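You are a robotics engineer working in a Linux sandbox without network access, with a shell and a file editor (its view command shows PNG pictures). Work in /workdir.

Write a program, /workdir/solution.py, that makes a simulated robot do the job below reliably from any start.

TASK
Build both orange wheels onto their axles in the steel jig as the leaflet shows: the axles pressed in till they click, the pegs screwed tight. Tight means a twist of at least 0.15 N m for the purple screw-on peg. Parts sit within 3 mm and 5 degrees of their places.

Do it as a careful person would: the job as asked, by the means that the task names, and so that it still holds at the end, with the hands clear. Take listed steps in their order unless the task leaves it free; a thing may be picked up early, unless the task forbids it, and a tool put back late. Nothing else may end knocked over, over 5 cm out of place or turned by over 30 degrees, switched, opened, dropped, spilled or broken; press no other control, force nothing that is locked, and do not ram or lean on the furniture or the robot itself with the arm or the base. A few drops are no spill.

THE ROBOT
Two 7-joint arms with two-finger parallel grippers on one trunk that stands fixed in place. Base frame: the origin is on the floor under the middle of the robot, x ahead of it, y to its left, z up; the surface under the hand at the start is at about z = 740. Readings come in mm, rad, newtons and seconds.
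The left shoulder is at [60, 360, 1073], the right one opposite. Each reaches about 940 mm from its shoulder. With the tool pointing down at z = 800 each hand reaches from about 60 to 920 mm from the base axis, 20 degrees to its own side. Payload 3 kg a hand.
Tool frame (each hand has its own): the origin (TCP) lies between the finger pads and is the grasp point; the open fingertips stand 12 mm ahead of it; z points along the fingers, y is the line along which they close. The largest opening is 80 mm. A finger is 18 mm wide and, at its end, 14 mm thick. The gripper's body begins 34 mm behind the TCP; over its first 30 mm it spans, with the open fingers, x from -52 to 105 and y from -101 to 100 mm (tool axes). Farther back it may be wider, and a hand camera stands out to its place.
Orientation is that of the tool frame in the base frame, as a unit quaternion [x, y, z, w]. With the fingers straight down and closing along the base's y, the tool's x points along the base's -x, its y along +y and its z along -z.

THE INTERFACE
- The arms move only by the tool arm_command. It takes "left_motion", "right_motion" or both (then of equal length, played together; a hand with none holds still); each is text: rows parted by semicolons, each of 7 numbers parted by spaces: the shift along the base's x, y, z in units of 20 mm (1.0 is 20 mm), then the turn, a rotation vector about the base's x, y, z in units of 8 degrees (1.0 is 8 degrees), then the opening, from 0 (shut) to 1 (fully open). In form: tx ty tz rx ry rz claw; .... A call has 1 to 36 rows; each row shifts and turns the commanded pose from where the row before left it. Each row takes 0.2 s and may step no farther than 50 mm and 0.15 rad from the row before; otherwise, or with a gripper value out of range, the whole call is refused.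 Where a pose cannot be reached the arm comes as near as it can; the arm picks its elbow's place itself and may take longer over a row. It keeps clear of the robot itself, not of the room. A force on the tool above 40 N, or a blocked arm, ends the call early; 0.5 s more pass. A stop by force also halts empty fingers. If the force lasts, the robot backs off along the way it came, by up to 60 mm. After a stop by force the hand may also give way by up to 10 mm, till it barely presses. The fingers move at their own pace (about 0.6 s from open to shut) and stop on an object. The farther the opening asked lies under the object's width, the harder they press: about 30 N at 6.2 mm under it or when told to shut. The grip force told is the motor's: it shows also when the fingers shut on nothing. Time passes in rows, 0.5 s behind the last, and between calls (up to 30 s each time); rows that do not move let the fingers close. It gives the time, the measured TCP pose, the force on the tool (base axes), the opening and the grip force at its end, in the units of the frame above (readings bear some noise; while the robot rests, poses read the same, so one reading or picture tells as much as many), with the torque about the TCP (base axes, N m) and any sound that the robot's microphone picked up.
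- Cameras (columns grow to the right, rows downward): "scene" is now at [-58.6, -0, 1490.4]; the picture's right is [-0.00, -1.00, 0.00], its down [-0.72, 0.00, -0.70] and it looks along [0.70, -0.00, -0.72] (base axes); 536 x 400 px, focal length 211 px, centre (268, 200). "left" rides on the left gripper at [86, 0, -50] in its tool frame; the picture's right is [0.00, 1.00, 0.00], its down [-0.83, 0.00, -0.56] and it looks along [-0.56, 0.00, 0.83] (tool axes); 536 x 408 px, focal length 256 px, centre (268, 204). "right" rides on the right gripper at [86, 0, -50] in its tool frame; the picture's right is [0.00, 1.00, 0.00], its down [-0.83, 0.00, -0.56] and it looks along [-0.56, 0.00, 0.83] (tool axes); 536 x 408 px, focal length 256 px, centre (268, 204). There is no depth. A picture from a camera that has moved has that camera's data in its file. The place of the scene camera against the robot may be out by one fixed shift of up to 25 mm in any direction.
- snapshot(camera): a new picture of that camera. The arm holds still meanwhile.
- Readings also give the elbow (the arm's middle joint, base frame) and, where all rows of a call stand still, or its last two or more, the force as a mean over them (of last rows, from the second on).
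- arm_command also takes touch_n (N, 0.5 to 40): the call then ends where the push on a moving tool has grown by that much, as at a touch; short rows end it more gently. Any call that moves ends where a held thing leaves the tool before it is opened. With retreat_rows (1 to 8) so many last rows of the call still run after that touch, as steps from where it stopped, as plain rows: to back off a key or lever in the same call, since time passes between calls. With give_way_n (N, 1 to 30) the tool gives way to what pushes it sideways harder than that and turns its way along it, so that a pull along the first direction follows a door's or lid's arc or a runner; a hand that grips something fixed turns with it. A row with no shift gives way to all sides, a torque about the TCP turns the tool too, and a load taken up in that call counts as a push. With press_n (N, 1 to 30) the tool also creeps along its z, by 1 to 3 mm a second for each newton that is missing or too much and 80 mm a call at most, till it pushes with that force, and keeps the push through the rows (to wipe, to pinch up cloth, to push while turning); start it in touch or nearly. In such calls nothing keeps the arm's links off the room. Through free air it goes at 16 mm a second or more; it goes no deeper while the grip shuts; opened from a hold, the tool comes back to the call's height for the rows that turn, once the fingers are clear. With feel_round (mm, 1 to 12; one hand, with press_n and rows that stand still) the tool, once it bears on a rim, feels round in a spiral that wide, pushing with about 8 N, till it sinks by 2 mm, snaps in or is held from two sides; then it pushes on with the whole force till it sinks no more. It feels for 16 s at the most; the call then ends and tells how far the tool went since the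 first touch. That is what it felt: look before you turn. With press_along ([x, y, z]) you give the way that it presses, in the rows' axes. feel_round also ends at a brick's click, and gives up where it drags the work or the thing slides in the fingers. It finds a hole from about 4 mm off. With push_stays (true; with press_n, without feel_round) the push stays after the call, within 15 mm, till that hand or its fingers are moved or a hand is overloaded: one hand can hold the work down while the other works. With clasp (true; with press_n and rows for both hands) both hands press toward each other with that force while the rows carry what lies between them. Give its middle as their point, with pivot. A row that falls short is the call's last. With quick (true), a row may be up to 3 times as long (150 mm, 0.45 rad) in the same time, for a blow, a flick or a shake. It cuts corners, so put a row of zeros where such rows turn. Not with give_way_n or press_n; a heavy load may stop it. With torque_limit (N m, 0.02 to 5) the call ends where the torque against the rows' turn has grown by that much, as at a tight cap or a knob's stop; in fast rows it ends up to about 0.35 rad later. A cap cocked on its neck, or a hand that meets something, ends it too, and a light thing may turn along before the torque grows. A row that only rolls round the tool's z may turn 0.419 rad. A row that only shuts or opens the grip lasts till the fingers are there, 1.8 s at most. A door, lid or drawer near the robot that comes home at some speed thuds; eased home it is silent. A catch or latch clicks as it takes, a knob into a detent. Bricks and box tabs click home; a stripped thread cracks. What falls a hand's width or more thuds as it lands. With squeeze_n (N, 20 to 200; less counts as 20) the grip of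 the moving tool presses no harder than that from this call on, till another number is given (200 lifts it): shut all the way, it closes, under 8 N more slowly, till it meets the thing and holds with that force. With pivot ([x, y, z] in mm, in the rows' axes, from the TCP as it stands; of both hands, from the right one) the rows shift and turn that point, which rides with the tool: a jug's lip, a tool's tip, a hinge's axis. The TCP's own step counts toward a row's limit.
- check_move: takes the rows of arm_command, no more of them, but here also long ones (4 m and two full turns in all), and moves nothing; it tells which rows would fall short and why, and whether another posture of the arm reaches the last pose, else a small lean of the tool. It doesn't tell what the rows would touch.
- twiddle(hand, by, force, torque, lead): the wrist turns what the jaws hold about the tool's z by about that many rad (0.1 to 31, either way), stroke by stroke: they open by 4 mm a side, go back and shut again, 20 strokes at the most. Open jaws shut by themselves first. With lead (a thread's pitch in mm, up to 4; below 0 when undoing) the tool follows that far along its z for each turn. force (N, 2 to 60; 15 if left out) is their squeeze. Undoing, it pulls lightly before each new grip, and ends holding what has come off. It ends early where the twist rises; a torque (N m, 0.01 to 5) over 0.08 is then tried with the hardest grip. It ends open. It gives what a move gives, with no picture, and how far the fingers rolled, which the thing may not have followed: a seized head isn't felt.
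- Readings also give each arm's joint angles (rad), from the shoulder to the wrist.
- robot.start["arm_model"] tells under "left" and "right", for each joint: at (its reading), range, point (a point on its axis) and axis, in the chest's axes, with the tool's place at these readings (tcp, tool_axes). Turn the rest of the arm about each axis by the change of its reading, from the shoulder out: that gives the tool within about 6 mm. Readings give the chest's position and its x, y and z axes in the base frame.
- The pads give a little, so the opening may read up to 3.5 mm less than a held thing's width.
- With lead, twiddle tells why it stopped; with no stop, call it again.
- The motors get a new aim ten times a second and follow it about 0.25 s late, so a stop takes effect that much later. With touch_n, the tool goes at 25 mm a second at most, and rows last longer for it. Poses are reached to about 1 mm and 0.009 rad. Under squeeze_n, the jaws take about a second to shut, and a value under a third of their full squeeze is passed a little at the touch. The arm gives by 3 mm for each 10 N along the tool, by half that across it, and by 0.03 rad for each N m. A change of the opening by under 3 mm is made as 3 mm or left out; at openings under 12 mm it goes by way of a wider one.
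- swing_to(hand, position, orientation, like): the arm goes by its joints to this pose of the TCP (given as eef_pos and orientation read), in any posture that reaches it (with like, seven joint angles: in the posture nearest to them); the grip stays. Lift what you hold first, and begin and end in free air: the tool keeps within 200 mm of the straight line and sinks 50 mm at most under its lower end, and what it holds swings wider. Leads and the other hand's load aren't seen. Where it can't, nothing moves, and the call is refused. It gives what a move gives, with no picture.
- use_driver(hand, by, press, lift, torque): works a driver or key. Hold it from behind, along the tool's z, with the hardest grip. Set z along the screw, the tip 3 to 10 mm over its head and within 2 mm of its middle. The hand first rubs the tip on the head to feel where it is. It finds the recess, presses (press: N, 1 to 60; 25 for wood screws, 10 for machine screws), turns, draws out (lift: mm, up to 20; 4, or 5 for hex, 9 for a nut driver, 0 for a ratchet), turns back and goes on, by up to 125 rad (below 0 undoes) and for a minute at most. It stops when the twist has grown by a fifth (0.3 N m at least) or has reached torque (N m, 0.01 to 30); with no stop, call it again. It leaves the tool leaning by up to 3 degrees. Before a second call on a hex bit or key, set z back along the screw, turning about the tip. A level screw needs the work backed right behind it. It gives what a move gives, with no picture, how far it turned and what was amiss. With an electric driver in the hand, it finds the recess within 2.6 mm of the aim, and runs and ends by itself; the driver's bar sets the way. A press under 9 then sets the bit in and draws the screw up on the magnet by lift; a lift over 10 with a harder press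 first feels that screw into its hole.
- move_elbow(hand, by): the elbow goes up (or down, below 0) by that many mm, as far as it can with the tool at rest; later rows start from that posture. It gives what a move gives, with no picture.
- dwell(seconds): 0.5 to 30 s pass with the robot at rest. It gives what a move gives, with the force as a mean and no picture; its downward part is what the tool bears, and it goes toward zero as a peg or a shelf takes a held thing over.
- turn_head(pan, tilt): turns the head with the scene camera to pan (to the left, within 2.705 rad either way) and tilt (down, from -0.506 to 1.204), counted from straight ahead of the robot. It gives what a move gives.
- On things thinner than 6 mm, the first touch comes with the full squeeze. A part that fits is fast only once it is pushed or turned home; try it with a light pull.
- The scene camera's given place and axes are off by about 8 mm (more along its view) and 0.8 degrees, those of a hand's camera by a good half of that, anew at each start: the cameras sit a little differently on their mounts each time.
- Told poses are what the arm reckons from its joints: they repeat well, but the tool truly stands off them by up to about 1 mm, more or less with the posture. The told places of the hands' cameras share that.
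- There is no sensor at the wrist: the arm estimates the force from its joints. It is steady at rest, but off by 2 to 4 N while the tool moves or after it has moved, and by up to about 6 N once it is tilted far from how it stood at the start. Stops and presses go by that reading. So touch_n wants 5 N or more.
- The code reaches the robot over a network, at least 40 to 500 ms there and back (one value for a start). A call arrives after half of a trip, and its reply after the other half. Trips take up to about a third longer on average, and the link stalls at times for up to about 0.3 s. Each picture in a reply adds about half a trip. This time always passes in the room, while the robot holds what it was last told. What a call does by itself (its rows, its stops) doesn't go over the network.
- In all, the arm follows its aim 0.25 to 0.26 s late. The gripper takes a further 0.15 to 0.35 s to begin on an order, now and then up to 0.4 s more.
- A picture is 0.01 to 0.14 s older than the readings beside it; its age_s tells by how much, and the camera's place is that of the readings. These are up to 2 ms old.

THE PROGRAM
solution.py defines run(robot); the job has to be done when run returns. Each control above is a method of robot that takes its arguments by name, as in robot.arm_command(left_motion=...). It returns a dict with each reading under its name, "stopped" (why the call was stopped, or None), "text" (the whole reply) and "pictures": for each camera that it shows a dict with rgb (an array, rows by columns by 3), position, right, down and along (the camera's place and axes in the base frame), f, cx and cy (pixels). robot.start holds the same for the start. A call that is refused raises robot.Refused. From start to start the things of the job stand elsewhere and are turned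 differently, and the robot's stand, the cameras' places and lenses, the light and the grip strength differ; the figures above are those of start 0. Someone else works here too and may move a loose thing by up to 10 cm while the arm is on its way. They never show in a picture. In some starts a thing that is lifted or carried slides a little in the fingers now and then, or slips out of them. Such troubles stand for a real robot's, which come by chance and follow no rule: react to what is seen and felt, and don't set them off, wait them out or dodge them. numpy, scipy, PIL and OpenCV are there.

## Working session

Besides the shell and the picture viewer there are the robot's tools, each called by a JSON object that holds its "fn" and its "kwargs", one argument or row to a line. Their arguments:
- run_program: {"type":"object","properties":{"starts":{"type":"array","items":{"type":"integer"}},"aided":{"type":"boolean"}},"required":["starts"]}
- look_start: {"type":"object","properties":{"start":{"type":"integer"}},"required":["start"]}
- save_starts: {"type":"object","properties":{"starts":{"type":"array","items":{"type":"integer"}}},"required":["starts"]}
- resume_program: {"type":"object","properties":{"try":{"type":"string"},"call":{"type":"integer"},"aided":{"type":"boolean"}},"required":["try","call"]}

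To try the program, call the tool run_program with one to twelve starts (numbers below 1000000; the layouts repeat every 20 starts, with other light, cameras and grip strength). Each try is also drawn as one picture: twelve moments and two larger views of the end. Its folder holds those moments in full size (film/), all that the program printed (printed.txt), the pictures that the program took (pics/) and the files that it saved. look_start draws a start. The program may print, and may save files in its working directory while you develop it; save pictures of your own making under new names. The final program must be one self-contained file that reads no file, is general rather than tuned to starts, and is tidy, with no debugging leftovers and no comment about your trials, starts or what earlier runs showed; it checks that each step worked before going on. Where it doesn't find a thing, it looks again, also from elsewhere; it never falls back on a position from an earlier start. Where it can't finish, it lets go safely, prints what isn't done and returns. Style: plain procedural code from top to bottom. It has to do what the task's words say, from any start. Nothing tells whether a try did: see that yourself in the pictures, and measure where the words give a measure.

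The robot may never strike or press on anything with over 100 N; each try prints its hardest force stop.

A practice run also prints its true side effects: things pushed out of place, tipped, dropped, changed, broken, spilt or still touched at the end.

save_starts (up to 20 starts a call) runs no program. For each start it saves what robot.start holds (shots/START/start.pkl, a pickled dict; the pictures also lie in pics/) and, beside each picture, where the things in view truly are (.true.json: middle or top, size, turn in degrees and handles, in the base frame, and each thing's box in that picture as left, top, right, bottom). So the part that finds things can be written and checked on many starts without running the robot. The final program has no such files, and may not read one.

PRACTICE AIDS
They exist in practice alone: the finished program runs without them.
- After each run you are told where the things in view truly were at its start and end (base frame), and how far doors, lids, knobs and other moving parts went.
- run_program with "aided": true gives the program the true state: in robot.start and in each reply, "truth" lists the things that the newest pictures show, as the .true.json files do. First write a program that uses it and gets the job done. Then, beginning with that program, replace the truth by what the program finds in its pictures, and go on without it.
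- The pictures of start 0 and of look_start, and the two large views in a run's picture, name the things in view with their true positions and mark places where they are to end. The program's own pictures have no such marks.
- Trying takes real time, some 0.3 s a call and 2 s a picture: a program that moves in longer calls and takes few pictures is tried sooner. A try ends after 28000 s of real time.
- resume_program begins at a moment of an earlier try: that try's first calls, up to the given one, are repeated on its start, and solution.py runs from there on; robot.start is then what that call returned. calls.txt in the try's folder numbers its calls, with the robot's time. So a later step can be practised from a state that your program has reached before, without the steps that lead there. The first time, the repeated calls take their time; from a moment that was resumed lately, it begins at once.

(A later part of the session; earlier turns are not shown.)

View /workdir/pics/a1.png

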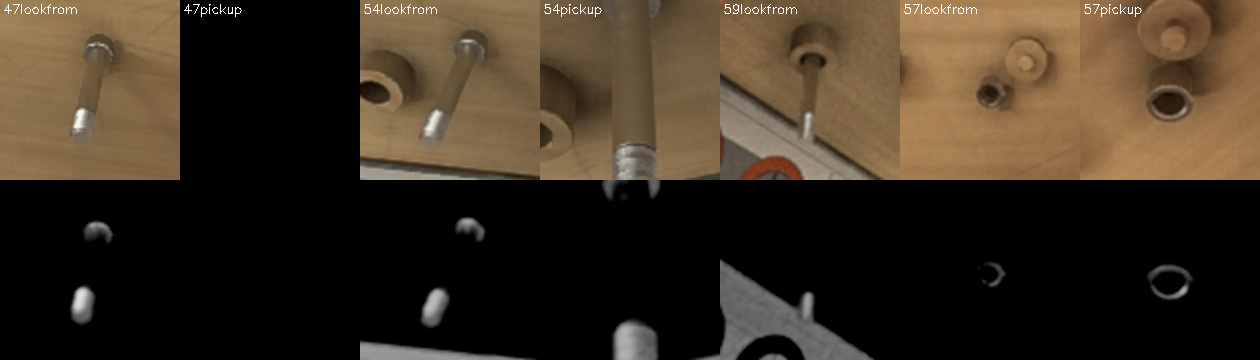

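```bash
cd /workdir && ls && ls dev && wc -l dev/main.py && sed -n 1,420p dev/main.py
```

```text
aided.py
base.py
crop.py
dev
mont.py
pics
runs
shots
solution.py
start0
tab.py
cal0.py
col0.py
drop.py
ed.py
ev.py
feat.py
feat_22.pkl
feat_23.pkl
feat_24.pkl
feat_26.pkl
feat_27.pkl
feat_28.pkl
feat_29.pkl
feat_31.pkl
feat_32.pkl
feat_33.pkl
feat_35.pkl
feat_37.pkl
geo.py
geo2.py
lib.py
main.py
main_010.py
main_011.py
mk.sh
mount_22.pkl
mount_23.pkl
mount_24.pkl
mount_26.pkl
mount_27.pkl
mount_28.pkl
mount_29.pkl
mount_31.pkl
mount_32.pkl
mount_33.pkl
mount_35.pkl
mount_37.pkl
nom.pkl
pad0.py
pad1.py
pad2.py
pad3.py
ref.pkl
seg.sh
stats.py
t1.py
t2.py
t3.py
t4.py
t5.py
t6.py
t7.py
tail.py
tv.py
v0.py
v1.py
vis.py
1161 dev/main.py
"""Builds both wheels onto their axles in the jig, step by step as the leaflet shows.

Lengths are in mm and angles in rad, in the base frame unless said otherwise.
"""
import contextlib
import itertools

import cv2
import numpy as np
from scipy.optimize import least_squares
from scipy.spatial.transform import Rotation as Rot

X, Y, Z = np.eye(3)
DEG = np.pi / 180
RANDOM = np.random.default_rng(0)

# ---------------------------------------------------------------------------------------------
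# The robot
# ---------------------------------------------------------------------------------------------
SIDE = {"left": 1, "right": -1}
SHOULDER = np.array([60., 360., 1073.])
WRIST = 207             # behind the TCP
WRIST_OFFSET = 88       # of the forearm's end from the tool's axis
REACH = 693             # from the shoulder to the forearm's end
TABLE = 740             # roughly; it is measured later
FINGERTIP = 12          # ahead of the TCP
PALM = 29               # how far behind the TCP the tip of an axle may come
# The hand as boxes (x, |y|, z from and to, in tool axes). The first two move with the opening.
HAND = np.array([
    [-9, 0, -6, 9, 15, 12],             # pads
    [-10, 8, -34, 10, 30, -8],          # fingers
    [-35, 0, -110, 35, 101, -34],       # palm
    [-52, 0, -80, 105, 32, -34],        # camera and its bracket
    [-70, 0, -300, 70, 70, -120],       # wrist
    [9, 0, -34, 38, 8, -16],            # what the camera has to see through
], float)

# ---------------------------------------------------------------------------------------------
# The kit
# ---------------------------------------------------------------------------------------------
BOARD_THICK, PLATE_THICK = 12, 12
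SOCKET_DEPTH, HEAD_THICK, HUB_PROUD = 7, 8, 4.2
THREAD_PITCH, THREAD_LEAD_IN = 1.25, 3.5
TWIST = .3              # N m, well over what counts as tight

# Every part is a body of revolution about its middle; its axis points up once it is built in.
#   size:  radius and half height
#   grip:  width between the pads, and how far under the part's top the TCP goes
#   body:  cylinders as they look (radius, foot, top, cue);  tyre: radii of a torus
#   rings: circles on the faces (radius, height, cue), seen from above if their height is over 0
#   map:   the map of a view that tells the part from what is round it; the cue of an edge
#          is 1 where that map is higher inside the edge, and -1 where it is higher outside
#   sure:  the likeness from which on the part counts as seen
KINDS = {
    "silver axle": dict(size=(6.5, 30.5), grip=(8, 26), map="shine", sure=.25, rings=[],
                        body=[(4, 12, 29.5, 1), (4, -22.5, 12, 0), (6.5, -30.5, -22.5, 0)]),
    "black axle": dict(size=(6.5, 36.5), grip=(8, 26), map="dark", sure=.55, rings=[],
                       body=[(3.8, -28.5, 35, 1), (6.4, -36.5, -28.5, 1)]),
    "gold spacer": dict(size=(8, 4.5), grip=(16, 1), map="gold", sure=.65, body=[(7.7, -4.1, 5, 1)],
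                        rings=[(4.1, 4.3, 0), (4.1, -3.9, 0)]),
    "red spacer": dict(size=(8, 7.5), grip=(16, 6), map="red", sure=.65, body=[(7.7, -7.1, 8, 1)],
                       rings=[(4.1, 7.3, 0), (4.1, -6.9, 0)]),
    "bearing": dict(size=(11, 3.5), grip=(22, -1), map="blue", sure=.6, body=[(10.8, -3.3, 3.3, 0)],
                    rings=[(9.2, 3.45, 1), (6.05, 3.45, -1), (9.2, -3.45, 1), (6.05, -3.45, -1)]),
    "core tube": dict(size=(6, 5), grip=(12, 2), map="shine", sure=.65, body=[(5.85, -5.2, 5.2, 0)],
                      rings=[(4.1, 4.6, -1), (4.1, -4.6, -1)]),
    "wheel": dict(size=(55, 12), grip=(31, HUB_PROUD - FINGERTIP), map="orange", sure=.65, body=[],
                  tyre=(43, 11.3), rings=[(39.3, 11.8, -1), (39.3, -11.8, -1)]),
    "peg": dict(size=(17.5, 23), grip=(35, 14), map="purple", sure=.65, body=[(17.2, -23, 23, 1)],
                rings=[(13.2, 22.5, 0), (4.5, -23, 0)]),
    "silver socket": dict(size=(13, 9), map="shine", sure=.55, body=[(12.6, -9, 9, 0)], rings=[(6.8, 8.4, -1)]),
    "black socket": dict(size=(13, 9), map="dark", sure=.7, body=[(12.6, -9, 9, 1)], rings=[(6.8, 8.4, 0)]),
    "holder": dict(size=(13, 8), map="shine", sure=.7, body=[(12.4, -8, 8, 0), (4, 8, 52, 0)],
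                   rings=[(7.3, 8, -1)]),
    "pin": dict(size=(8, 7)),
    "plate": dict(size=(45, PLATE_THICK / 2)),
}
# How high over the board a thing's middle is while it waits on its pin or stands in its place.
WAITING = {"wheel": 22, "bearing": 11.5, "gold spacer": 12.5, "red spacer": 15.5, "core tube": 13,
           "holder": 8, "black socket": 21, "silver socket": 21}
# Colours in the plane of log(R/G) and log(B/G), as seen from that of the wood: direction and
# half width in degrees, and the distances between which they fade in.
HUES = {"red": (10, 24, .3, .8), "purple": (74, 28, .2, .7), "blue": (122, 17, .45, .85),
        "orange": (-42, 24, .2, .6), "gold": (-80, 17, .15, .5)}

# ---------------------------------------------------------------------------------------------
# What is known so far
# ---------------------------------------------------------------------------------------------
NOW = {}        # the robot, its newest readings, and how many clicks it has heard
ARMS = {}       # for each hand: the pose and opening last commanded, and the part that it holds
MOUNT = {}      # for each hand: how its camera sits, and how wood looks to it
BOARD = {}      # the board's place, axes and extent, and the first views of it
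THINGS = []     # everything found, each with its kind, place and axis


class Trouble(Exception):
    """A step did not go as planned."""


def unit(a):
    return a / np.maximum(np.linalg.norm(a, axis=-1, keepdims=True), 1e-9)


def ramp(x, zero, one):
    return np.clip((x - zero) / (one - zero), 0, 1)


def wrap(angle):
    return (angle + np.pi) % (2 * np.pi) - np.pi


def apart(a, b):
    """Level distance."""
    return np.linalg.norm(np.subtract(a, b)[..., :2], axis=-1)


def at_height(place, z):
    return np.r_[place[:2], z]


def swing(a, b):
    """The shortest turn that takes direction a to direction b."""
    return Rot.from_rotvec(unit(np.cross(a, b)) * np.arctan2(np.linalg.norm(np.cross(a, b)), a @ b))


def under(kind, upright):
    """How far a part reaches under its middle; upright is the upward part of its axis."""
    level = np.sqrt(np.maximum(1 - upright ** 2, 0))
    if kind == "wheel":
        return KINDS[kind]["tyre"][0] * level + KINDS[kind]["size"][1]
    return np.max([r * level - z * upright for r, *ends, _ in KINDS[kind]["body"] for z in ends], axis=0)


def hull(kind, place, axis):
    """Points on the outside of a thing."""
    radius, half = KINDS[kind]["size"]
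    angles = np.linspace(0, 2 * np.pi, 6 + int(radius / 2), endpoint=False)
    rim = np.vstack([np.c_[np.cos(angles), np.sin(angles), 0 * angles] * radius, np.zeros(3)])
    points = np.vstack([rim + Z * z for z in np.linspace(-half, half, 2 + int(half / 10))])
    return place + swing(Z, axis * (1 if axis[2] > 0 else -1)).apply(points)


def add_thing(kind, place, axis=Z, loose=False):
    THINGS.append(dict(kind=kind, place=place, axis=axis, loose=loose, lost=False, stack=None, home=place,
                       missed=[], hindered=[]))
    return THINGS[-1]


# ---------------------------------------------------------------------------------------------
# Pictures
# ---------------------------------------------------------------------------------------------
def blur(image, sigma):
    return cv2.GaussianBlur(image, (0, 0), sigma)


def sample(image, pixels):
    return cv2.remap(image, pixels.astype(np.float32), None, cv2.INTER_LINEAR)


def read_picture(hand, picture, tcp, turn, gap):
    """A view: maps of the colours and edges in a picture, with the pose of the hand that took it."""
    logs = np.log(blur(picture["rgb"].astype(np.float32), .7) + 12)
    told = Rot.from_matrix(np.array([picture[k] for k in ("right", "down", "along")]).T)
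    mount = MOUNT.setdefault(hand, dict(tcp=told.inv().apply(tcp - picture["position"]), turn=np.zeros(3),
                                        wood=np.median(logs[:220, 100:-100], (0, 1))))
    view = dict(hand=hand, tcp=tcp, turn=turn, gap=gap, told=told, f=picture["f"],
                centre=np.array([picture["cx"], picture["cy"]]) - .5)
    logs -= mount["wood"]
    red, blue = logs[..., 0] - logs[..., 1], logs[..., 2] - logs[..., 1]
    hue, strength = np.degrees(np.arctan2(blue, red)), np.hypot(red, blue)
    for name, (middle, width, faint, full) in HUES.items():
        view[name] = ramp(abs(hue - middle), width + 4, width - 4) * ramp(strength, faint, full)
    view["shine"] = 1.5 * logs.mean(2)
    view["dark"] = ramp(logs.max(2), -.2, -1.)
    view["odd"] = ramp(abs(view["shine"] - blur(view["shine"], 5)), .15, .45)
    across, down = cv2.Scharr(logs, -1, 1, 0) / 32, cv2.Scharr(logs, -1, 0, 1) / 32
    slope = np.sqrt((across ** 2 + down ** 2).sum(2) + .04 ** 2)
    view["edge"] = np.dstack([(across ** 2 - down ** 2).sum(2), 2 * (across * down).sum(2)])
    view["edge"] /= (slope * (slope + .15))[..., None]
    place_camera(view)
    return view


def place_camera(view):
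    """Puts a view's camera where its mount says, and masks the fingers and the picture's border."""
    mount = MOUNT[view["hand"]]
    view["axes"] = (view["told"] * Rot.from_rotvec(mount["turn"])).as_matrix()
    view["eye"] = view["tcp"] - view["axes"] @ mount["tcp"]
    view["free"] = np.pad(np.ones_like(view["dark"][3:-3, 3:-3]), 3)
    for profile in ([(-1, 11), (15, 11), (-1, -7), (15, -7)], [(8, -6), (17, -6), (21, -27), (33, -27)]):
        for side in (1, -1):
            corners = [(x, side * (view["gap"] / 2 + y), z) for x in (-9, 9) for y, z in profile]
            blot(view["free"], project(view, view["tcp"] + view["turn"].apply(corners)))


def blot(image, pixels):
    cv2.fillConvexPoly(image, cv2.convexHull(np.clip(pixels, -2000, 2000).astype(np.int32)), 0)


def project(view, points):
    seen = (points - view["eye"]) @ view["axes"]
    return seen[..., :2] / np.maximum(seen[..., 2:], 1) * view["f"] + view["centre"]


def cast(view, pixels, height):
    """Where the rays of these pixels come down to that height."""
    rays = np.c_[(pixels - view["centre"]) / view["f"], np.ones(len(pixels))] @ view["axes"].T
    return view["eye"] + rays * (height - view["eye"][2]) / np.minimum(rays[:, 2:], -.01)


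def outline(view, kind, places, axes):
    """For each pose of a part: pixels on its edges, their outward normals, whether they show, their cues."""
    shape = KINDS[kind]
    height = ((view["eye"] - places) * axes).sum(1, keepdims=True)
    front = view["eye"] - places - height * axes
    far = np.linalg.norm(front, axis=1, keepdims=True) + 1e-9
    frames = np.stack([front / far, np.cross(axes, front / far), axes], 1)
    angles = np.linspace(0, 2 * np.pi, 48 if kind == "wheel" else 24, endpoint=False)
    curves = []

    def pixels(r, angle, z):
        local = np.stack(np.broadcast_arrays(r * np.cos(angle), r * np.sin(angle), z), -1)
        return project(view, places[:, None] + local @ frames)

    def add(points, along, inside, shows, cue):
        normals = along[..., ::-1] * (1, -1)
        normals *= np.sign((normals * (points - inside)).sum(-1, keepdims=True))
        curves.append((points, normals, *np.broadcast_arrays(shows, cue, points[..., 0])[:2]))

    def add_circle(r, z, shows, cue):
        points = pixels(r, angles, z)
        add(points, (np.roll(points, -1, 1) - np.roll(points, 1, 1)) / 2, points.mean(1, keepdims=True), shows, cue)

    for r, foot, top, cue in shape["body"]:
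        near = far * np.cos(angles) > r
        for z, facing in ((foot, height < foot), (top, height > top)):
            if sum(z in ends and wide >= r for wide, *ends, _ in shape["body"]) == 1:
                add_circle(r, z, near | facing, (near ^ facing) * cue)
        levels = np.linspace(foot, top, 2 * int(np.clip(2 * (top - foot) / r, 4, 16)) + 1)[1::2]
        for angle in np.arccos(np.minimum(r / far, 1)) * [[[1]], [[-1]]]:
            points = pixels(r, angle, levels)
            add(points, np.gradient(points, axis=1), pixels(0, angle, levels), far > r, cue)
    for r, z, cue in shape["rings"]:
        add_circle(r, z, (height - z) * z > 0, cue)
    if kind == "wheel":
        r, thick = shape["tyre"]
        out, up = far * np.cos(angles) - r, abs(height)
        graze = np.arctan2(up, out) - np.arccos(np.minimum(thick / np.hypot(out, up), 1))
        add_circle(r + thick * np.cos(graze), thick * np.sin(graze) * np.sign(height), True, 1)
    return [np.concatenate(column, 1) for column in zip(*curves)]


def likeness(views, kind, places, axes=Z):
    """How well the views bear out a part at each of these poses: 0 not at all, over 1 very well."""
    places, axes = np.broadcast_arrays(np.atleast_2d(places), axes)
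    if len(places) > 300:
        return np.concatenate([likeness(views, kind, places[k:k + 300], axes[k:k + 300])
                               for k in range(0, len(places), 300)])
    total, seen = np.zeros((2, len(places)))
    for view in views:
        some = (abs(project(view, places) - view["centre"]) < view["centre"] + 10).all(1)
        if not some.any():
            continue
        points, normals, shows, cues = outline(view, kind, places[some], axes[some])
        length = np.linalg.norm(normals, axis=-1) * shows + 1e-9
        weight = length * sample(view["free"], points)
        normals = unit(normals)
        nx, ny = normals[..., 0], normals[..., 1]
        edge = sample(view["edge"], points)
        edge = edge[..., 0] * (nx * nx - ny * ny) + edge[..., 1] * 2 * nx * ny
        image = view[KINDS[kind]["map"]]
        step = np.tanh(sum(sample(image, points - k * normals) - sample(image, points + k * normals)
                           for k in (1, 2)) / 2)
        total[some] += (edge * weight).sum(1) / length.sum(1)
        total[some] += (step * weight * cues).sum(1) / ((length * abs(cues)).sum(1) + 1)
        seen[some] += weight.sum(1) / length.sum(1)
    return total / np.maximum(seen, .6 * min(len(views), 2))


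def climb(score, seeds, spread, count=64, rounds=9):
    """Random search for the highest score, from the best of the seeds on. Gives the point and its score."""
    best = np.atleast_2d(seeds).astype(float)
    best = best[np.argsort(-score(best))[:3]]
    middle, shape = best[0], np.diag(spread).astype(float)
    for k in range(rounds):
        tried = np.vstack([best, middle + RANDOM.normal(size=(count * (1 if k else 3), len(middle))) @ shape.T])
        scores = score(tried)
        elite = tried[np.argsort(-scores)[:count // 8]]
        best, middle = elite[:3], elite.mean(0)
        shape = np.linalg.cholesky(np.cov(elite.T) + .15 * shape @ shape.T + 1e-12 * np.eye(len(middle)))
    return best[0], scores.max()


# ---------------------------------------------------------------------------------------------
# Finding things in views
# ---------------------------------------------------------------------------------------------
def may_stand(kind, places):
    """Where a thing may be: not in a known one, and if it has no colour to tell it by, among the others."""
    free, among = np.ones(len(places), bool), np.full(len(places), KINDS[kind]["map"] in HUES)
    for thing in THINGS:
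        free &= apart(places, thing["place"]) > KINDS[thing["kind"]]["size"][0] + 3
        among |= (apart(places, thing["place"]) < 160) & (not thing["loose"])
    return free & among


def spot(views, kind, height, most):
    """The places of upright things with their middle at that height, the likeliest first."""
    radius, sure = KINDS[kind]["size"][0], KINDS[kind]["sure"]
    pitch = 1.2 + radius / 25
    seeds = []
    for view in views:
        hint = blur(view[KINDS[kind]["map"].replace("shine", "odd")], radius * .7) * view["free"]
        places = cast(view, np.argwhere(hint[::2, ::2] > .08)[:, ::-1] * 2., height)
        seeds.append(places[apart(places, view["eye"]) < 1.9 * (view["eye"][2] - height)])
    seeds = np.unique(np.round(np.vstack(seeds) / pitch), axis=0) * (pitch, pitch, 0) + Z * height
    seeds = seeds[may_stand(kind, seeds)]
    scores, found = likeness(views, kind, seeds), []
    while len(found) < most + 2 and scores.max(initial=0) > sure / 2:
        found.append(fit_level(views, kind, seeds[scores.argmax()], pitch / 2))
        scores[apart(seeds, seeds[scores.argmax()]) < 2 * radius + 5] = 0
    return [place for place, score in sorted(found, key=lambda f: -f[1]) if score > sure][:most]


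def fit_level(views, kind, place, spread):
    """The best place at the same height for an upright thing, and its likeness there."""
    shift, score = climb(lambda xy: likeness(views, kind, place + xy @ [X, Y]),
                         RANDOM.normal(size=(int(10 + 60 * spread ** 2), 2)) * spread, (.7, .7), 32, 6)
    return place + shift @ [X, Y], score


def fit_pose(views, kind, places, axes):
    """The best pose of a part that rests anyhow, from these guesses on: place, axis and likeness."""
    floors = BOARD["place"][2] + np.array([-BOARD_THICK, 0, PLATE_THICK])

    def score(poses):
        upright = unit(poses[:, 3:])[:, 2]
        foot = poses[:, 2] - under(kind, upright)
        square = np.exp(-(np.sin(2 * np.arccos(np.clip(upright, -1, 1))) / .15) ** 2)
        resting = np.exp(-(abs(foot[:, None] - floors).min(1) / 1.5) ** 2)
        return (likeness(views, kind, poses[:, :3], unit(poses[:, 3:])) + .04 * (square + resting - 2)
                - ramp(foot - floors[1 * (overhang(poses[:, :3]).max(1) < -25)], -2, -20))

    pose, best = climb(score, np.c_[places, axes], (1.5, 1.5, 1.5, .07, .07, .07), 96, 12)
    place, axis = pose[:3], unit(pose[3:])
    if score(np.r_[place, -axis][None])[0] > best + 1e-6 or (is_two_sided(kind) and axis[2] < 0):
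        axis = -axis
    return place, Z if axis[2] > np.cos(4 * DEG) and kind != "wheel" else axis, best


def is_two_sided(kind):
    return kind != "peg" and "axle" not in kind


def blobs(view, part):
    """Pixels where something like that part shows, and where nothing known explains it."""
    kind, board = part["kind"], BOARD["place"][2]
    name = KINDS[kind]["map"].replace("shine", "odd")
    pixels = np.indices(view[name].shape)[::-1].reshape(2, -1).T
    ground = cast(view, pixels, board).reshape(view[name].shape + (3,))
    hint = (view[name] * view["free"] * (apart(ground, view["eye"]) < 1.9 * (view["eye"][2] - board)))
    if name not in HUES:
        before = min(BOARD["views"], key=lambda old: np.linalg.norm(old["eye"] - view["eye"]))
        hint *= 1 - sample(cv2.dilate(before[name] * before["free"], np.ones((5, 5))), project(before, ground))
    for thing in THINGS:
        if thing is not part and (thing["kind"] == kind or (thing["kind"] == "pin" and name not in HUES)):
            blot(hint, project(view, hull(thing["kind"], np.zeros(3), thing["axis"]) * 1.2 + thing["place"]))
    wide = KINDS[kind]["size"][0] * view["f"] / (view["eye"][2] - board)
    hint = blur(hint, .7 * wide)
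    peaks = np.argwhere((hint > .04) & (hint == cv2.dilate(hint, np.ones((2 * int(wide) + 9,) * 2))))
    return sorted(peaks[:, ::-1], key=lambda p: -hint[p[1], p[0]])[:4]


def find_loose(views, part):
    """The likeliest pose of a part anywhere in the newest of the views: place, axis and likeness."""
    kind, count = part["kind"], 2000
    radius, half = KINDS[kind]["size"]
    best = (part["place"], part["axis"], 0)
    tilts = {"wheel": [0, 15], "peg": [0, 90, 180]}.get(kind, [0, 30, 90])
    for pixel, tilt in itertools.product(blobs(views[-1], part), tilts):
        tilt = (tilt + RANDOM.normal(size=count) * (10 if tilt % 90 else 2)) * DEG
        way = RANDOM.uniform(0, 2 * np.pi, count)
        axes = np.c_[np.sin(tilt) * np.cos(way), np.sin(tilt) * np.sin(way), np.cos(tilt)]
        floors = RANDOM.choice([-BOARD_THICK, 0, PLATE_THICK] * 8 + list(range(5, 75, 7)), count)
        heights = BOARD["place"][2] + floors + under(kind, axes[:, 2])
        places = cast(views[-1], pixel[None], heights[:, None]) + RANDOM.normal(size=(count, 2)) @ [X, Y] * (2 + radius / 8)
        places += axes * (1, 1, 0) * RANDOM.uniform(-1, 1, (count, 1)) * max(0, half - 1.5 * radius)
        found = fit_pose(views, kind, places, axes)
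        twins = [thing["place"] for thing in THINGS if thing is not part and thing["kind"] == kind]
        if found[2] > best[2] and all(np.linalg.norm(found[0] - place) > 1.5 * radius for place in twins + part["missed"]):
            best = found
    return best


def find_pads(views):
    """Sets where a hand's camera sits, from the dark finger pads in its views."""
    # Edges of a pad (y counts from its face): from, to, and a step from the dark side to the light one.
    edges = np.array([[(8.1, 9.5, -5.7), (8.1, 9.5, 10), (0, .5, 0)],
                      [(-8.1, 8.05, -5.7), (8.1, 8.05, -5.7), (0, .6, 0)],
                      [(8.1, 1, 10), (8.1, 9.5, 10), (0, 0, .6)],
                      [(-8.1, 1, -5.7), (-8.1, 8, -5.7), (0, 0, -.5)]])
    along = np.linspace(.08, .92, 8)[:, None, None]

    def shade(view, tcps, side, step):
        points = edges[:, 0] * (1 - along) + edges[:, 1] * along + step * edges[:, 2] + Y * view["gap"] / 2
        seen = tcps[:, None] + view["turn"].apply(points.reshape(-1, 3) * (1, side, 1)) @ view["axes"]
        return sample(view["shine"], seen[..., :2] / seen[..., 2:] * view["f"] + view["centre"])

    def contrast(tcps, step):
        return sum(np.tanh((shade(view, tcps, side, step) - shade(view, tcps, side, -step)) / 2).mean(1)
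                   for view in views for side in (1, -1))

    mount = MOUNT[views[0]["hand"]]
    seeds = np.vstack([mount["tcp"], mount["tcp"] + RANDOM.normal(size=(12000, 3)) * (5, 5, 10)])
    rough, _ = climb(lambda tcps: contrast(tcps, 3), seeds, (1, 1, 2))
    mount["tcp"], _ = climb(lambda tcps: contrast(tcps, 1), rough, (.7, .7, 1.5), 96, 12)
    for view in views:
        place_camera(view)


def calibrate(views, board):
```

```bash
cd /workdir && sed -n 420,800p dev/main.py
```

```text
def calibrate(views, board):
    """Turns a hand's camera till its views agree on where the coloured parts are. Gives the board's height."""
    mount = MOUNT[views[0]["hand"]]
    find_pads(views)
    marks = [(view, kind, place, project(view, place[None])) for view in views
             for kind in ("bearing", "gold spacer", "red spacer", "wheel")
             for place in spot([view], kind, board + WAITING[kind], 2)]
    same = np.array([[a[1] == b[1] and apart(a[2], b[2]) < 20 for b in marks] for a in marks], float)
    if same.sum() < len(marks) + 8:
        raise Trouble("too few parts show to set the camera by")

    def misfit(x):
        mount["turn"] = x[:3]
        for view in views:
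            place_camera(view)
        places = np.vstack([cast(view, pixel, x[3] + WAITING[kind]) for view, kind, _, pixel in marks])
        far = np.linalg.norm(places - [mark[0]["eye"] for mark in marks], axis=1, keepdims=True)
        scatter = (places - same @ places / same.sum(1, keepdims=True)) * 180 / far
        return np.r_[scatter.ravel(), x[:3] * 25, (x[3] - board) / 20]

    best = least_squares(misfit, np.r_[mount["turn"], board], loss="soft_l1", f_scale=.3, x_scale=(.01, .01, .01, 1)).x
    misfit(best)
    return best[3]


# ---------------------------------------------------------------------------------------------
# Moving
# ---------------------------------------------------------------------------------------------
def reading(hand, name):
    return np.array(NOW["readings"][f"{hand}_{name}"], float)


def pose_of(hand):
    return reading(hand, "eef_pos"), Rot.from_quat(reading(hand, "orientation"))


def note(reply):
    """Keeps the readings of a reply. Gives why the call was stopped, or an empty text."""
    NOW["readings"] = reply
    NOW["clicks"] += any(word in str(reply.get("heard")) for word in ("snap", "click"))
    return reply["stopped"] or ""


def look(hand):
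    picture = NOW["robot"].snapshot(camera=hand)["pictures"][hand]
    return read_picture(hand, picture, *pose_of(hand), reading(hand, "finger_gap"))


def pointing(yaw, lean=0):
    """Fingers down, turned by yaw about the vertical; the hand leans to its camera's side."""
    return Rot.from_euler("yz", (np.pi - lean, yaw))


def outward(hand, place):
    """The direction from the shoulder to a place, as a yaw."""
    return np.arctan2(place[1] - SHOULDER[1] * SIDE[hand], place[0] - SHOULDER[0])


def unfold(hand, place, turn):
    """A pose as seven numbers: place, tilt as a rotation vector, and yaw within the range of the wrist."""
    tilt = swing(-Z, turn.apply(Z))
    closing = (tilt.inv() * turn).apply(Y)
    middle = outward(hand, place) - SIDE[hand] * 45 * DEG
    return np.r_[place, tilt.as_rotvec(), middle + wrap(np.arctan2(-closing[0], closing[1]) - middle)]


def move(hand, poses, step=45, rest=0, **guard):
    """Goes through poses (place, turn, opening). Gives why it was stopped, or an empty text."""
    arm, rows, length = ARMS[hand], [], 0
    for place, turn, gap in poses:
        start, end = unfold(hand, arm["place"], arm["turn"]), unfold(hand, place, turn)
        shift, tilt, yaw = np.split(end - start, [3, 6])
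        count = int(max(np.linalg.norm(shift) / step, (np.linalg.norm(tilt) + abs(yaw[0])) / .14)) + 1
        way = np.linspace(start, end, count + 1)
        turns = Rot.from_rotvec(way[:, 3:6]) * Rot.from_rotvec(way[:, 6:] * Z) * pointing(0)
        rows += [np.r_[shift / count / 20, spin / (8 * DEG), gap / 80] for spin in (turns[1:] * turns[:-1].inv()).as_rotvec()]
        length += np.linalg.norm(shift)
        arm.update(place=np.array(place, float), turn=turn, gap=gap, parked=False)
    rows += [np.r_[np.zeros(6), arm["gap"] / 80]] * rest
    for k in range(0, len(rows), 36):
        text = "; ".join(" ".join(f"{value:.5f}" for value in row) for row in rows[k:k + 36])
        stopped = note(NOW["robot"].arm_command(**{f"{hand}_motion": text}, **guard))
        if stopped:
            break
    if stopped or "press_n" in guard:
        forget_aim(hand)
    elif length > 10 and not guard:
        correct_aim(hand)
    if arm["load"] and ("left the tool" in stopped or reading(hand, "finger_gap") < 3):
        arm["load"]["part"].update(place=arm["place"], lost=True)
        arm["load"] = None
        raise Trouble("it slipped out of the fingers")
    return stopped


def forget_aim(hand):
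    """After a stop or a press, only the measured pose tells what is commanded."""
    place, turn = pose_of(hand)
    ARMS[hand].update(place=place, turn=turn, trust=0)


def correct_aim(hand):
    """Rows count from the commanded pose, so each free move is used to know that one better."""
    arm = ARMS[hand]
    place, turn = pose_of(hand)
    arm["short"] = np.linalg.norm(place - arm["place"]) if arm["trust"] else 0
    arm["trust"] = 1 if arm["short"] > 3 else min(arm["trust"] + 1, 10)
    arm["place"] = arm["place"] + (place - arm["place"]) / arm["trust"]
    arm["turn"] = Rot.from_rotvec((turn * arm["turn"].inv()).as_rotvec() / arm["trust"]) * arm["turn"]


def shift(hand, by, **how):
    arm = ARMS[hand]
    return move(hand, [(arm["place"] + by, arm["turn"], arm["gap"])], **how)


def set_jaws(hand, gap):
    ARMS[hand]["gap"] = gap
    shift(hand, 0)


def press(hand, force, **how):
    """Pushes straight down, then takes the push off again."""
    move(hand, [], rest=2 if how else 5, press_n=force, press_along=[0, 0, -1], **how)
    shift(hand, Z * (0 if how else .4 * force))
    forget_aim(hand)


def boxes(gap):
    spread = np.zeros_like(HAND)
    spread[:2, [1, 4]] = gap / 2
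    return HAND + spread


def corners(gap):
    return np.array([(box[x], side * box[4], box[z]) for box in boxes(gap)[:-1]
                     for x in (0, 3) for side in (1, -1) for z in (2, 5)])


def obstacles(part=None, stack=None):
    """Points on all known things but that part and what belongs to that stack."""
    return np.vstack([np.zeros(3)] + [hull(thing["kind"], thing["place"], thing["axis"]) for thing in THINGS
                                      if thing is not part and not thing["lost"]
                                      and (stack is None or thing["stack"] is not stack)])


def travel(hand, place, turn, gap=None, rest=2):
    """Goes up, across over everything on the way, and down to a pose."""
    arm, load = ARMS[hand], ARMS[hand]["load"]
    gap = arm["gap"] if gap is None else gap
    points = obstacles(load and load["part"])
    outside = corners(gap)
    if load:
        outside = np.vstack([outside, hull(load["part"]["kind"], load["place"], load["axis"])])
    for margin in (15, 60):
        way = np.linspace(arm["place"], place, 20)
        tops = points[apart(points[:, None], way).min(1) < 125, 2]
        hang = max(-posture.apply(outside)[:, 2].min() for posture in (arm["turn"], turn))
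        height = max(arm["place"][2], place[2], tops.max(initial=TABLE + 50) + hang + margin)
        poses = [(at_height(arm["place"], height), arm["turn"], arm["gap"]), (at_height(place, height), turn, gap),
                 (place, turn, gap)]
        stopped = move(hand, poses, 35 if load else 45, rest)
        if not stopped and arm["short"] < 6:
            return
        if "blocked" in stopped:
            break
    raise Trouble("the arm does not get there")


def park(hand):
    if not ARMS[hand]["parked"]:
        travel(hand, *by_board(hand, -170, 320, 170), rest=1)
        ARMS[hand]["parked"] = True


def make_room(hand):
    park("left" if hand == "right" else "right")


def by_board(hand, ahead, aside, up, yaw=0, lean=0):
    """A pose given from midway between the wheels, mirrored for the right hand; angles in degrees."""
    return (BOARD["place"] + np.array([ahead, aside * SIDE[hand], up]) @ BOARD["axes"],
            pointing(BOARD["yaw"] + yaw * DEG * SIDE[hand], lean * DEG))


def overhang(points):
    """How far points lie beyond the board's far, left, near and right edge."""
    local = ((points - BOARD["place"]) @ BOARD["axes"].T)[..., :2]
    return np.concatenate([local - BOARD["high"], BOARD["low"] - local], -1)


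def awkwardness(hand, place, turn, gap, points):
    """What speaks against a pose: reach, the twist of the wrist, nearness to things and to what is not known."""
    fingers = turn.apply(Z)
    wrist = place - WRIST * fingers
    arm = wrist - SHOULDER * (1, SIDE[hand], 1)
    stretch = np.linalg.norm(arm - WRIST_OFFSET * unit(arm - fingers * (arm @ fingers)))
    twist = (unfold(hand, place, turn)[6] - outward(hand, place)) / DEG
    cost = 10 * max(0, stretch - REACH) + abs(twist) / 15 + 10 * max(0, abs(twist + 45 * SIDE[hand]) - 148)

    local = turn.inv().apply(points - place)
    local[:, 1] = abs(local[:, 1])
    low, high = np.split(boxes(gap)[:, None], 2, axis=2)
    cost += 5 * max(0, 8 - np.maximum(low - local, local - high).max(2).min())

    # Only over the board and on the robot's side of it is the room known to be free.
    body = place + turn.apply(corners(gap)[16:])
    beyond = overhang(body)
    over = body[:, 2] - BOARD["place"][2] + BOARD_THICK * (beyond.min(0).max() > 0)
    cost += 10 * max(0, 4 - over.min()) + max(0, overhang(wrist)[[0, 1, 3]].max())
    return cost + .25 * max(0, (beyond[:, [0, 1, 3]].max(1) - np.minimum(.7 * over, 110)).max())


# ---------------------------------------------------------------------------------------------
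# Looking round
# ---------------------------------------------------------------------------------------------
# Poses to look from, as by_board takes them. The further ones are for what the first do not show.
FIRST_LOOKS = [(-270, 230, 240, 0, -15), (-150, 270, 190), (-90, 60, 150, -10), (-100, 250, 135, -50), (-90, 300, 140, 40)]
FURTHER_LOOKS = [(-130, 0, 260), (-20, 150, 200, 0, 10), (-50, 400, 230), (-220, 400, 200, 30), (-260, 30, 170, -40, -15),
                 (-150, 200, 160, 70), (-30, 300, 300, -20, 10)]


def find_board():
    """Finds the board by the two wheels on it, from high up."""
    wheels = []
    for ahead, aside in ((540, 230), (660, 300), (460, 380)):
        for hand in SIDE:
            travel(hand, np.array([ahead, aside * SIDE[hand], TABLE + 350.]), pointing(0), 80)
            view = look(hand)
            find_pads([view])
            wheels += spot([view], "wheel", TABLE + BOARD_THICK + WAITING["wheel"], 2)
        wheels.sort(key=lambda place: place[1])
        if wheels and apart(wheels[0], wheels[-1]) > 200:
            left = unit(wheels[-1] - wheels[0])
            BOARD.update(place=at_height((wheels[0] + wheels[-1]) / 2, TABLE + BOARD_THICK),
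                         axes=np.array([np.cross(left, Z), left, Z]), yaw=np.arctan2(-left[0], left[1]),
                         low=np.zeros(2), high=np.zeros(2))
            return
    raise Trouble("the wheels are not to be seen")


def look_from(hand, where):
    """A view from that pose, or from as near to it as the arm gets."""
    make_room(hand)
    with contextlib.suppress(Trouble):
        travel(hand, *by_board(hand, *where), 80)
    return look(hand)


def take_stock():
    """Sets both cameras, and finds all parts and the jig."""
    views, heights = [], []
    for hand in SIDE:
        own = [look_from(hand, where) for where in FIRST_LOOKS]
        heights.append(calibrate(own, calibrate(own, BOARD["place"][2])))
        views += own
    BOARD.update(place=at_height(BOARD["place"], np.mean(heights)), views=views)

    further = [(hand, where) for where in FURTHER_LOOKS for hand in SIDE]
    for kind, count in (("wheel", 2), ("bearing", 4), ("gold spacer", 2), ("red spacer", 2), ("peg", 2),
                        ("black socket", 1), ("holder", 2), ("silver socket", 1), ("core tube", 2)):
        add_found(views, kind, count)
        while len(all_of(kind)) < count:
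            if not further:
                raise Trouble(f"a {kind} is not to be seen")
            views.append(look_from(*further.pop(0)))
            add_found(views, kind, count)

    for thing in THINGS[:]:
        if "grip" in KINDS[thing["kind"]] and not thing["loose"]:
            add_thing("pin", at_height(thing["place"], BOARD["place"][2] + KINDS["pin"]["size"][1]))
    silver, black = all_of("silver socket")[0]["place"], all_of("black socket")[0]["place"]
    for share in np.linspace(-.2, 1.2, 8):
        add_thing("plate", at_height(silver + share * (black - silver), BOARD["place"][2] + PLATE_THICK / 2))

    def standing(kind, holder):
        return at_height(holder["place"], BOARD["place"][2] + KINDS[kind]["size"][1])

    holders = sorted(all_of("holder"), key=lambda holder: likeness(views, "black axle", standing("black axle", holder))[0])
    for kind, holder in zip(("silver axle", "black axle"), holders):
        add_thing(kind, standing(kind, holder))


def all_of(kind):
    return [thing for thing in THINGS if thing["kind"] == kind]


def add_found(views, kind, count):
    """Adds the things of a kind that show in the views, up to that many in all. The board reaches round them."""
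    if kind in WAITING:
        for place in spot(views, kind, BOARD["place"][2] + WAITING[kind], count - len(all_of(kind))):
            add_thing(kind, place)
            local = (BOARD["axes"] @ (place - BOARD["place"]))[:2]
            BOARD.update(low=np.minimum(BOARD["low"], local - 55), high=np.maximum(BOARD["high"], local + 55))
        return
    for view in views * count:
        if len(all_of(kind)) < count:
            part = add_thing(kind, np.zeros(3), loose=True)
            others = [other for other in views if other is not view and other["hand"] == view["hand"]]
            part["place"], part["axis"], score = find_loose(others + [view], part)
            if score < KINDS[kind]["sure"]:
                THINGS.pop()


def seek(part):
    """Looks for a part that is not where it was, from the nearest places first."""
    kind, views = part["kind"], []
    looks = [(hand, where) for where in FIRST_LOOKS + FURTHER_LOOKS for hand in SIDE]
    looks.sort(key=lambda one: apart(by_board(one[0], *one[1])[0], part["place"]) + 150 * (one[1] in FURTHER_LOOKS))
    for hand, where in looks:
        views = views[-2:] + [look_from(hand, where)]
        back, score = fit_level(views, kind, part["home"], 1)
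        tried = any(apart(back, place) < 5 for place in part["missed"])
        place, axis, score = max(find_loose(views, part), (back, Z, 0 if tried else score), key=lambda found: found[2])
        if score > KINDS[kind]["sure"] * (1.4 if len(views) < 2 else 1.15):
            part.update(place=place, axis=axis, loose=True, lost=False)
            return
    raise Trouble(f"the {kind} is not to be seen")


def bare_places(hand):
    """Places in front of the board where the table shows bare."""
    places, points = [], obstacles(ARMS[hand]["load"]["part"])
    for ahead, aside in itertools.product((-90, -125), (60, 130, 200, 270)):
        place = by_board(hand, BOARD["low"][0] + ahead, aside, -BOARD_THICK)[0]
        patch = place + np.moveaxis(np.mgrid[-60:61:3, -60:61:3], 0, -1) @ [X, Y]
        shows = max((sample(view["free"] * (1 - view["odd"]), project(view, patch)).mean() for view in BOARD["views"]))
        if shows > .97 and apart(points, place).min() > 80:
            places.append(place)
    return places


# ---------------------------------------------------------------------------------------------
# Picking up and setting down
# ---------------------------------------------------------------------------------------------
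def is_upright(part):
    return part["axis"][2] > .7


def opening(kind):
    return KINDS[kind]["grip"][0] + (5 if kind == "wheel" else 12)


def grip_pose(part, yaw, lean, higher):
    """The pose that grips a part across its axis, as deep as what it rests on allows."""
    kind, axis = part["kind"], part["axis"]
    along = KINDS[kind]["size"][1] - KINDS[kind]["grip"][1] + higher
    closing = pointing(yaw).apply(Y)
    if abs(axis[2]) > .7:
        up = axis * np.sign(axis[2])
        closing, place = unit(closing - up * (closing @ up)), part["place"] + up * along
    else:
        up, across = Z, unit(np.cross(axis, Z))
        closing = across if across @ closing > 0 else -across
        place = part["place"] + axis * (0 if is_two_sided(kind) else along + 3)
    fingers = Rot.from_rotvec(-lean * closing).apply(-up)
    if kind == "wheel":
        floor = place @ up - FINGERTIP
    elif part["loose"]:
        floor = part["place"] @ up - under(kind, axis @ up) + .8
    else:
        floor = BOARD["place"][2] + 2.5
    place = place + up * max(0, floor + FINGERTIP * np.cos(lean) + HAND[0, 3] * abs(np.sin(lean)) - place @ up)
    return place, Rot.from_matrix(np.c_[np.cross(closing, fingers), closing, fingers])


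def plan_grip(hand, part, stack):
    """The best yaw, lean and height of a grip. A lying part is taken so that it can be stood up."""
    kind, points = part["kind"], obstacles(part)
    points = np.vstack([np.zeros(3), points[apart(points, part["place"]) < 220]])
    leans = np.array([0, 4, 8, 12, 16, 20, 24, -8, -16, -24, -32, -40]) * DEG
    goal = stack["place"] + Z * 35
    onward = {lean: abs(lean) / DEG + awkwardness(hand, goal, pointing(outward(hand, goal) + np.pi * (lean < 0), lean),
                                                 0, np.zeros((1, 3))) for lean in leans}

    def cost(grip):
        place, turn = grip_pose(part, *grip)
        held = turn.inv().apply(part["axis"])
        slants = np.arctan2([held[0], -held[0]], [-held[2], held[2]])[:1 + is_two_sided(kind)] / DEG
        later = onward[grip[1]] if is_upright(part) else (abs(slants) + 35 * (slants < 0)).min() / 2
        tried = sum(max(0, 40 - (turn * other.inv()).magnitude() / DEG) for other in part["hindered"])
```

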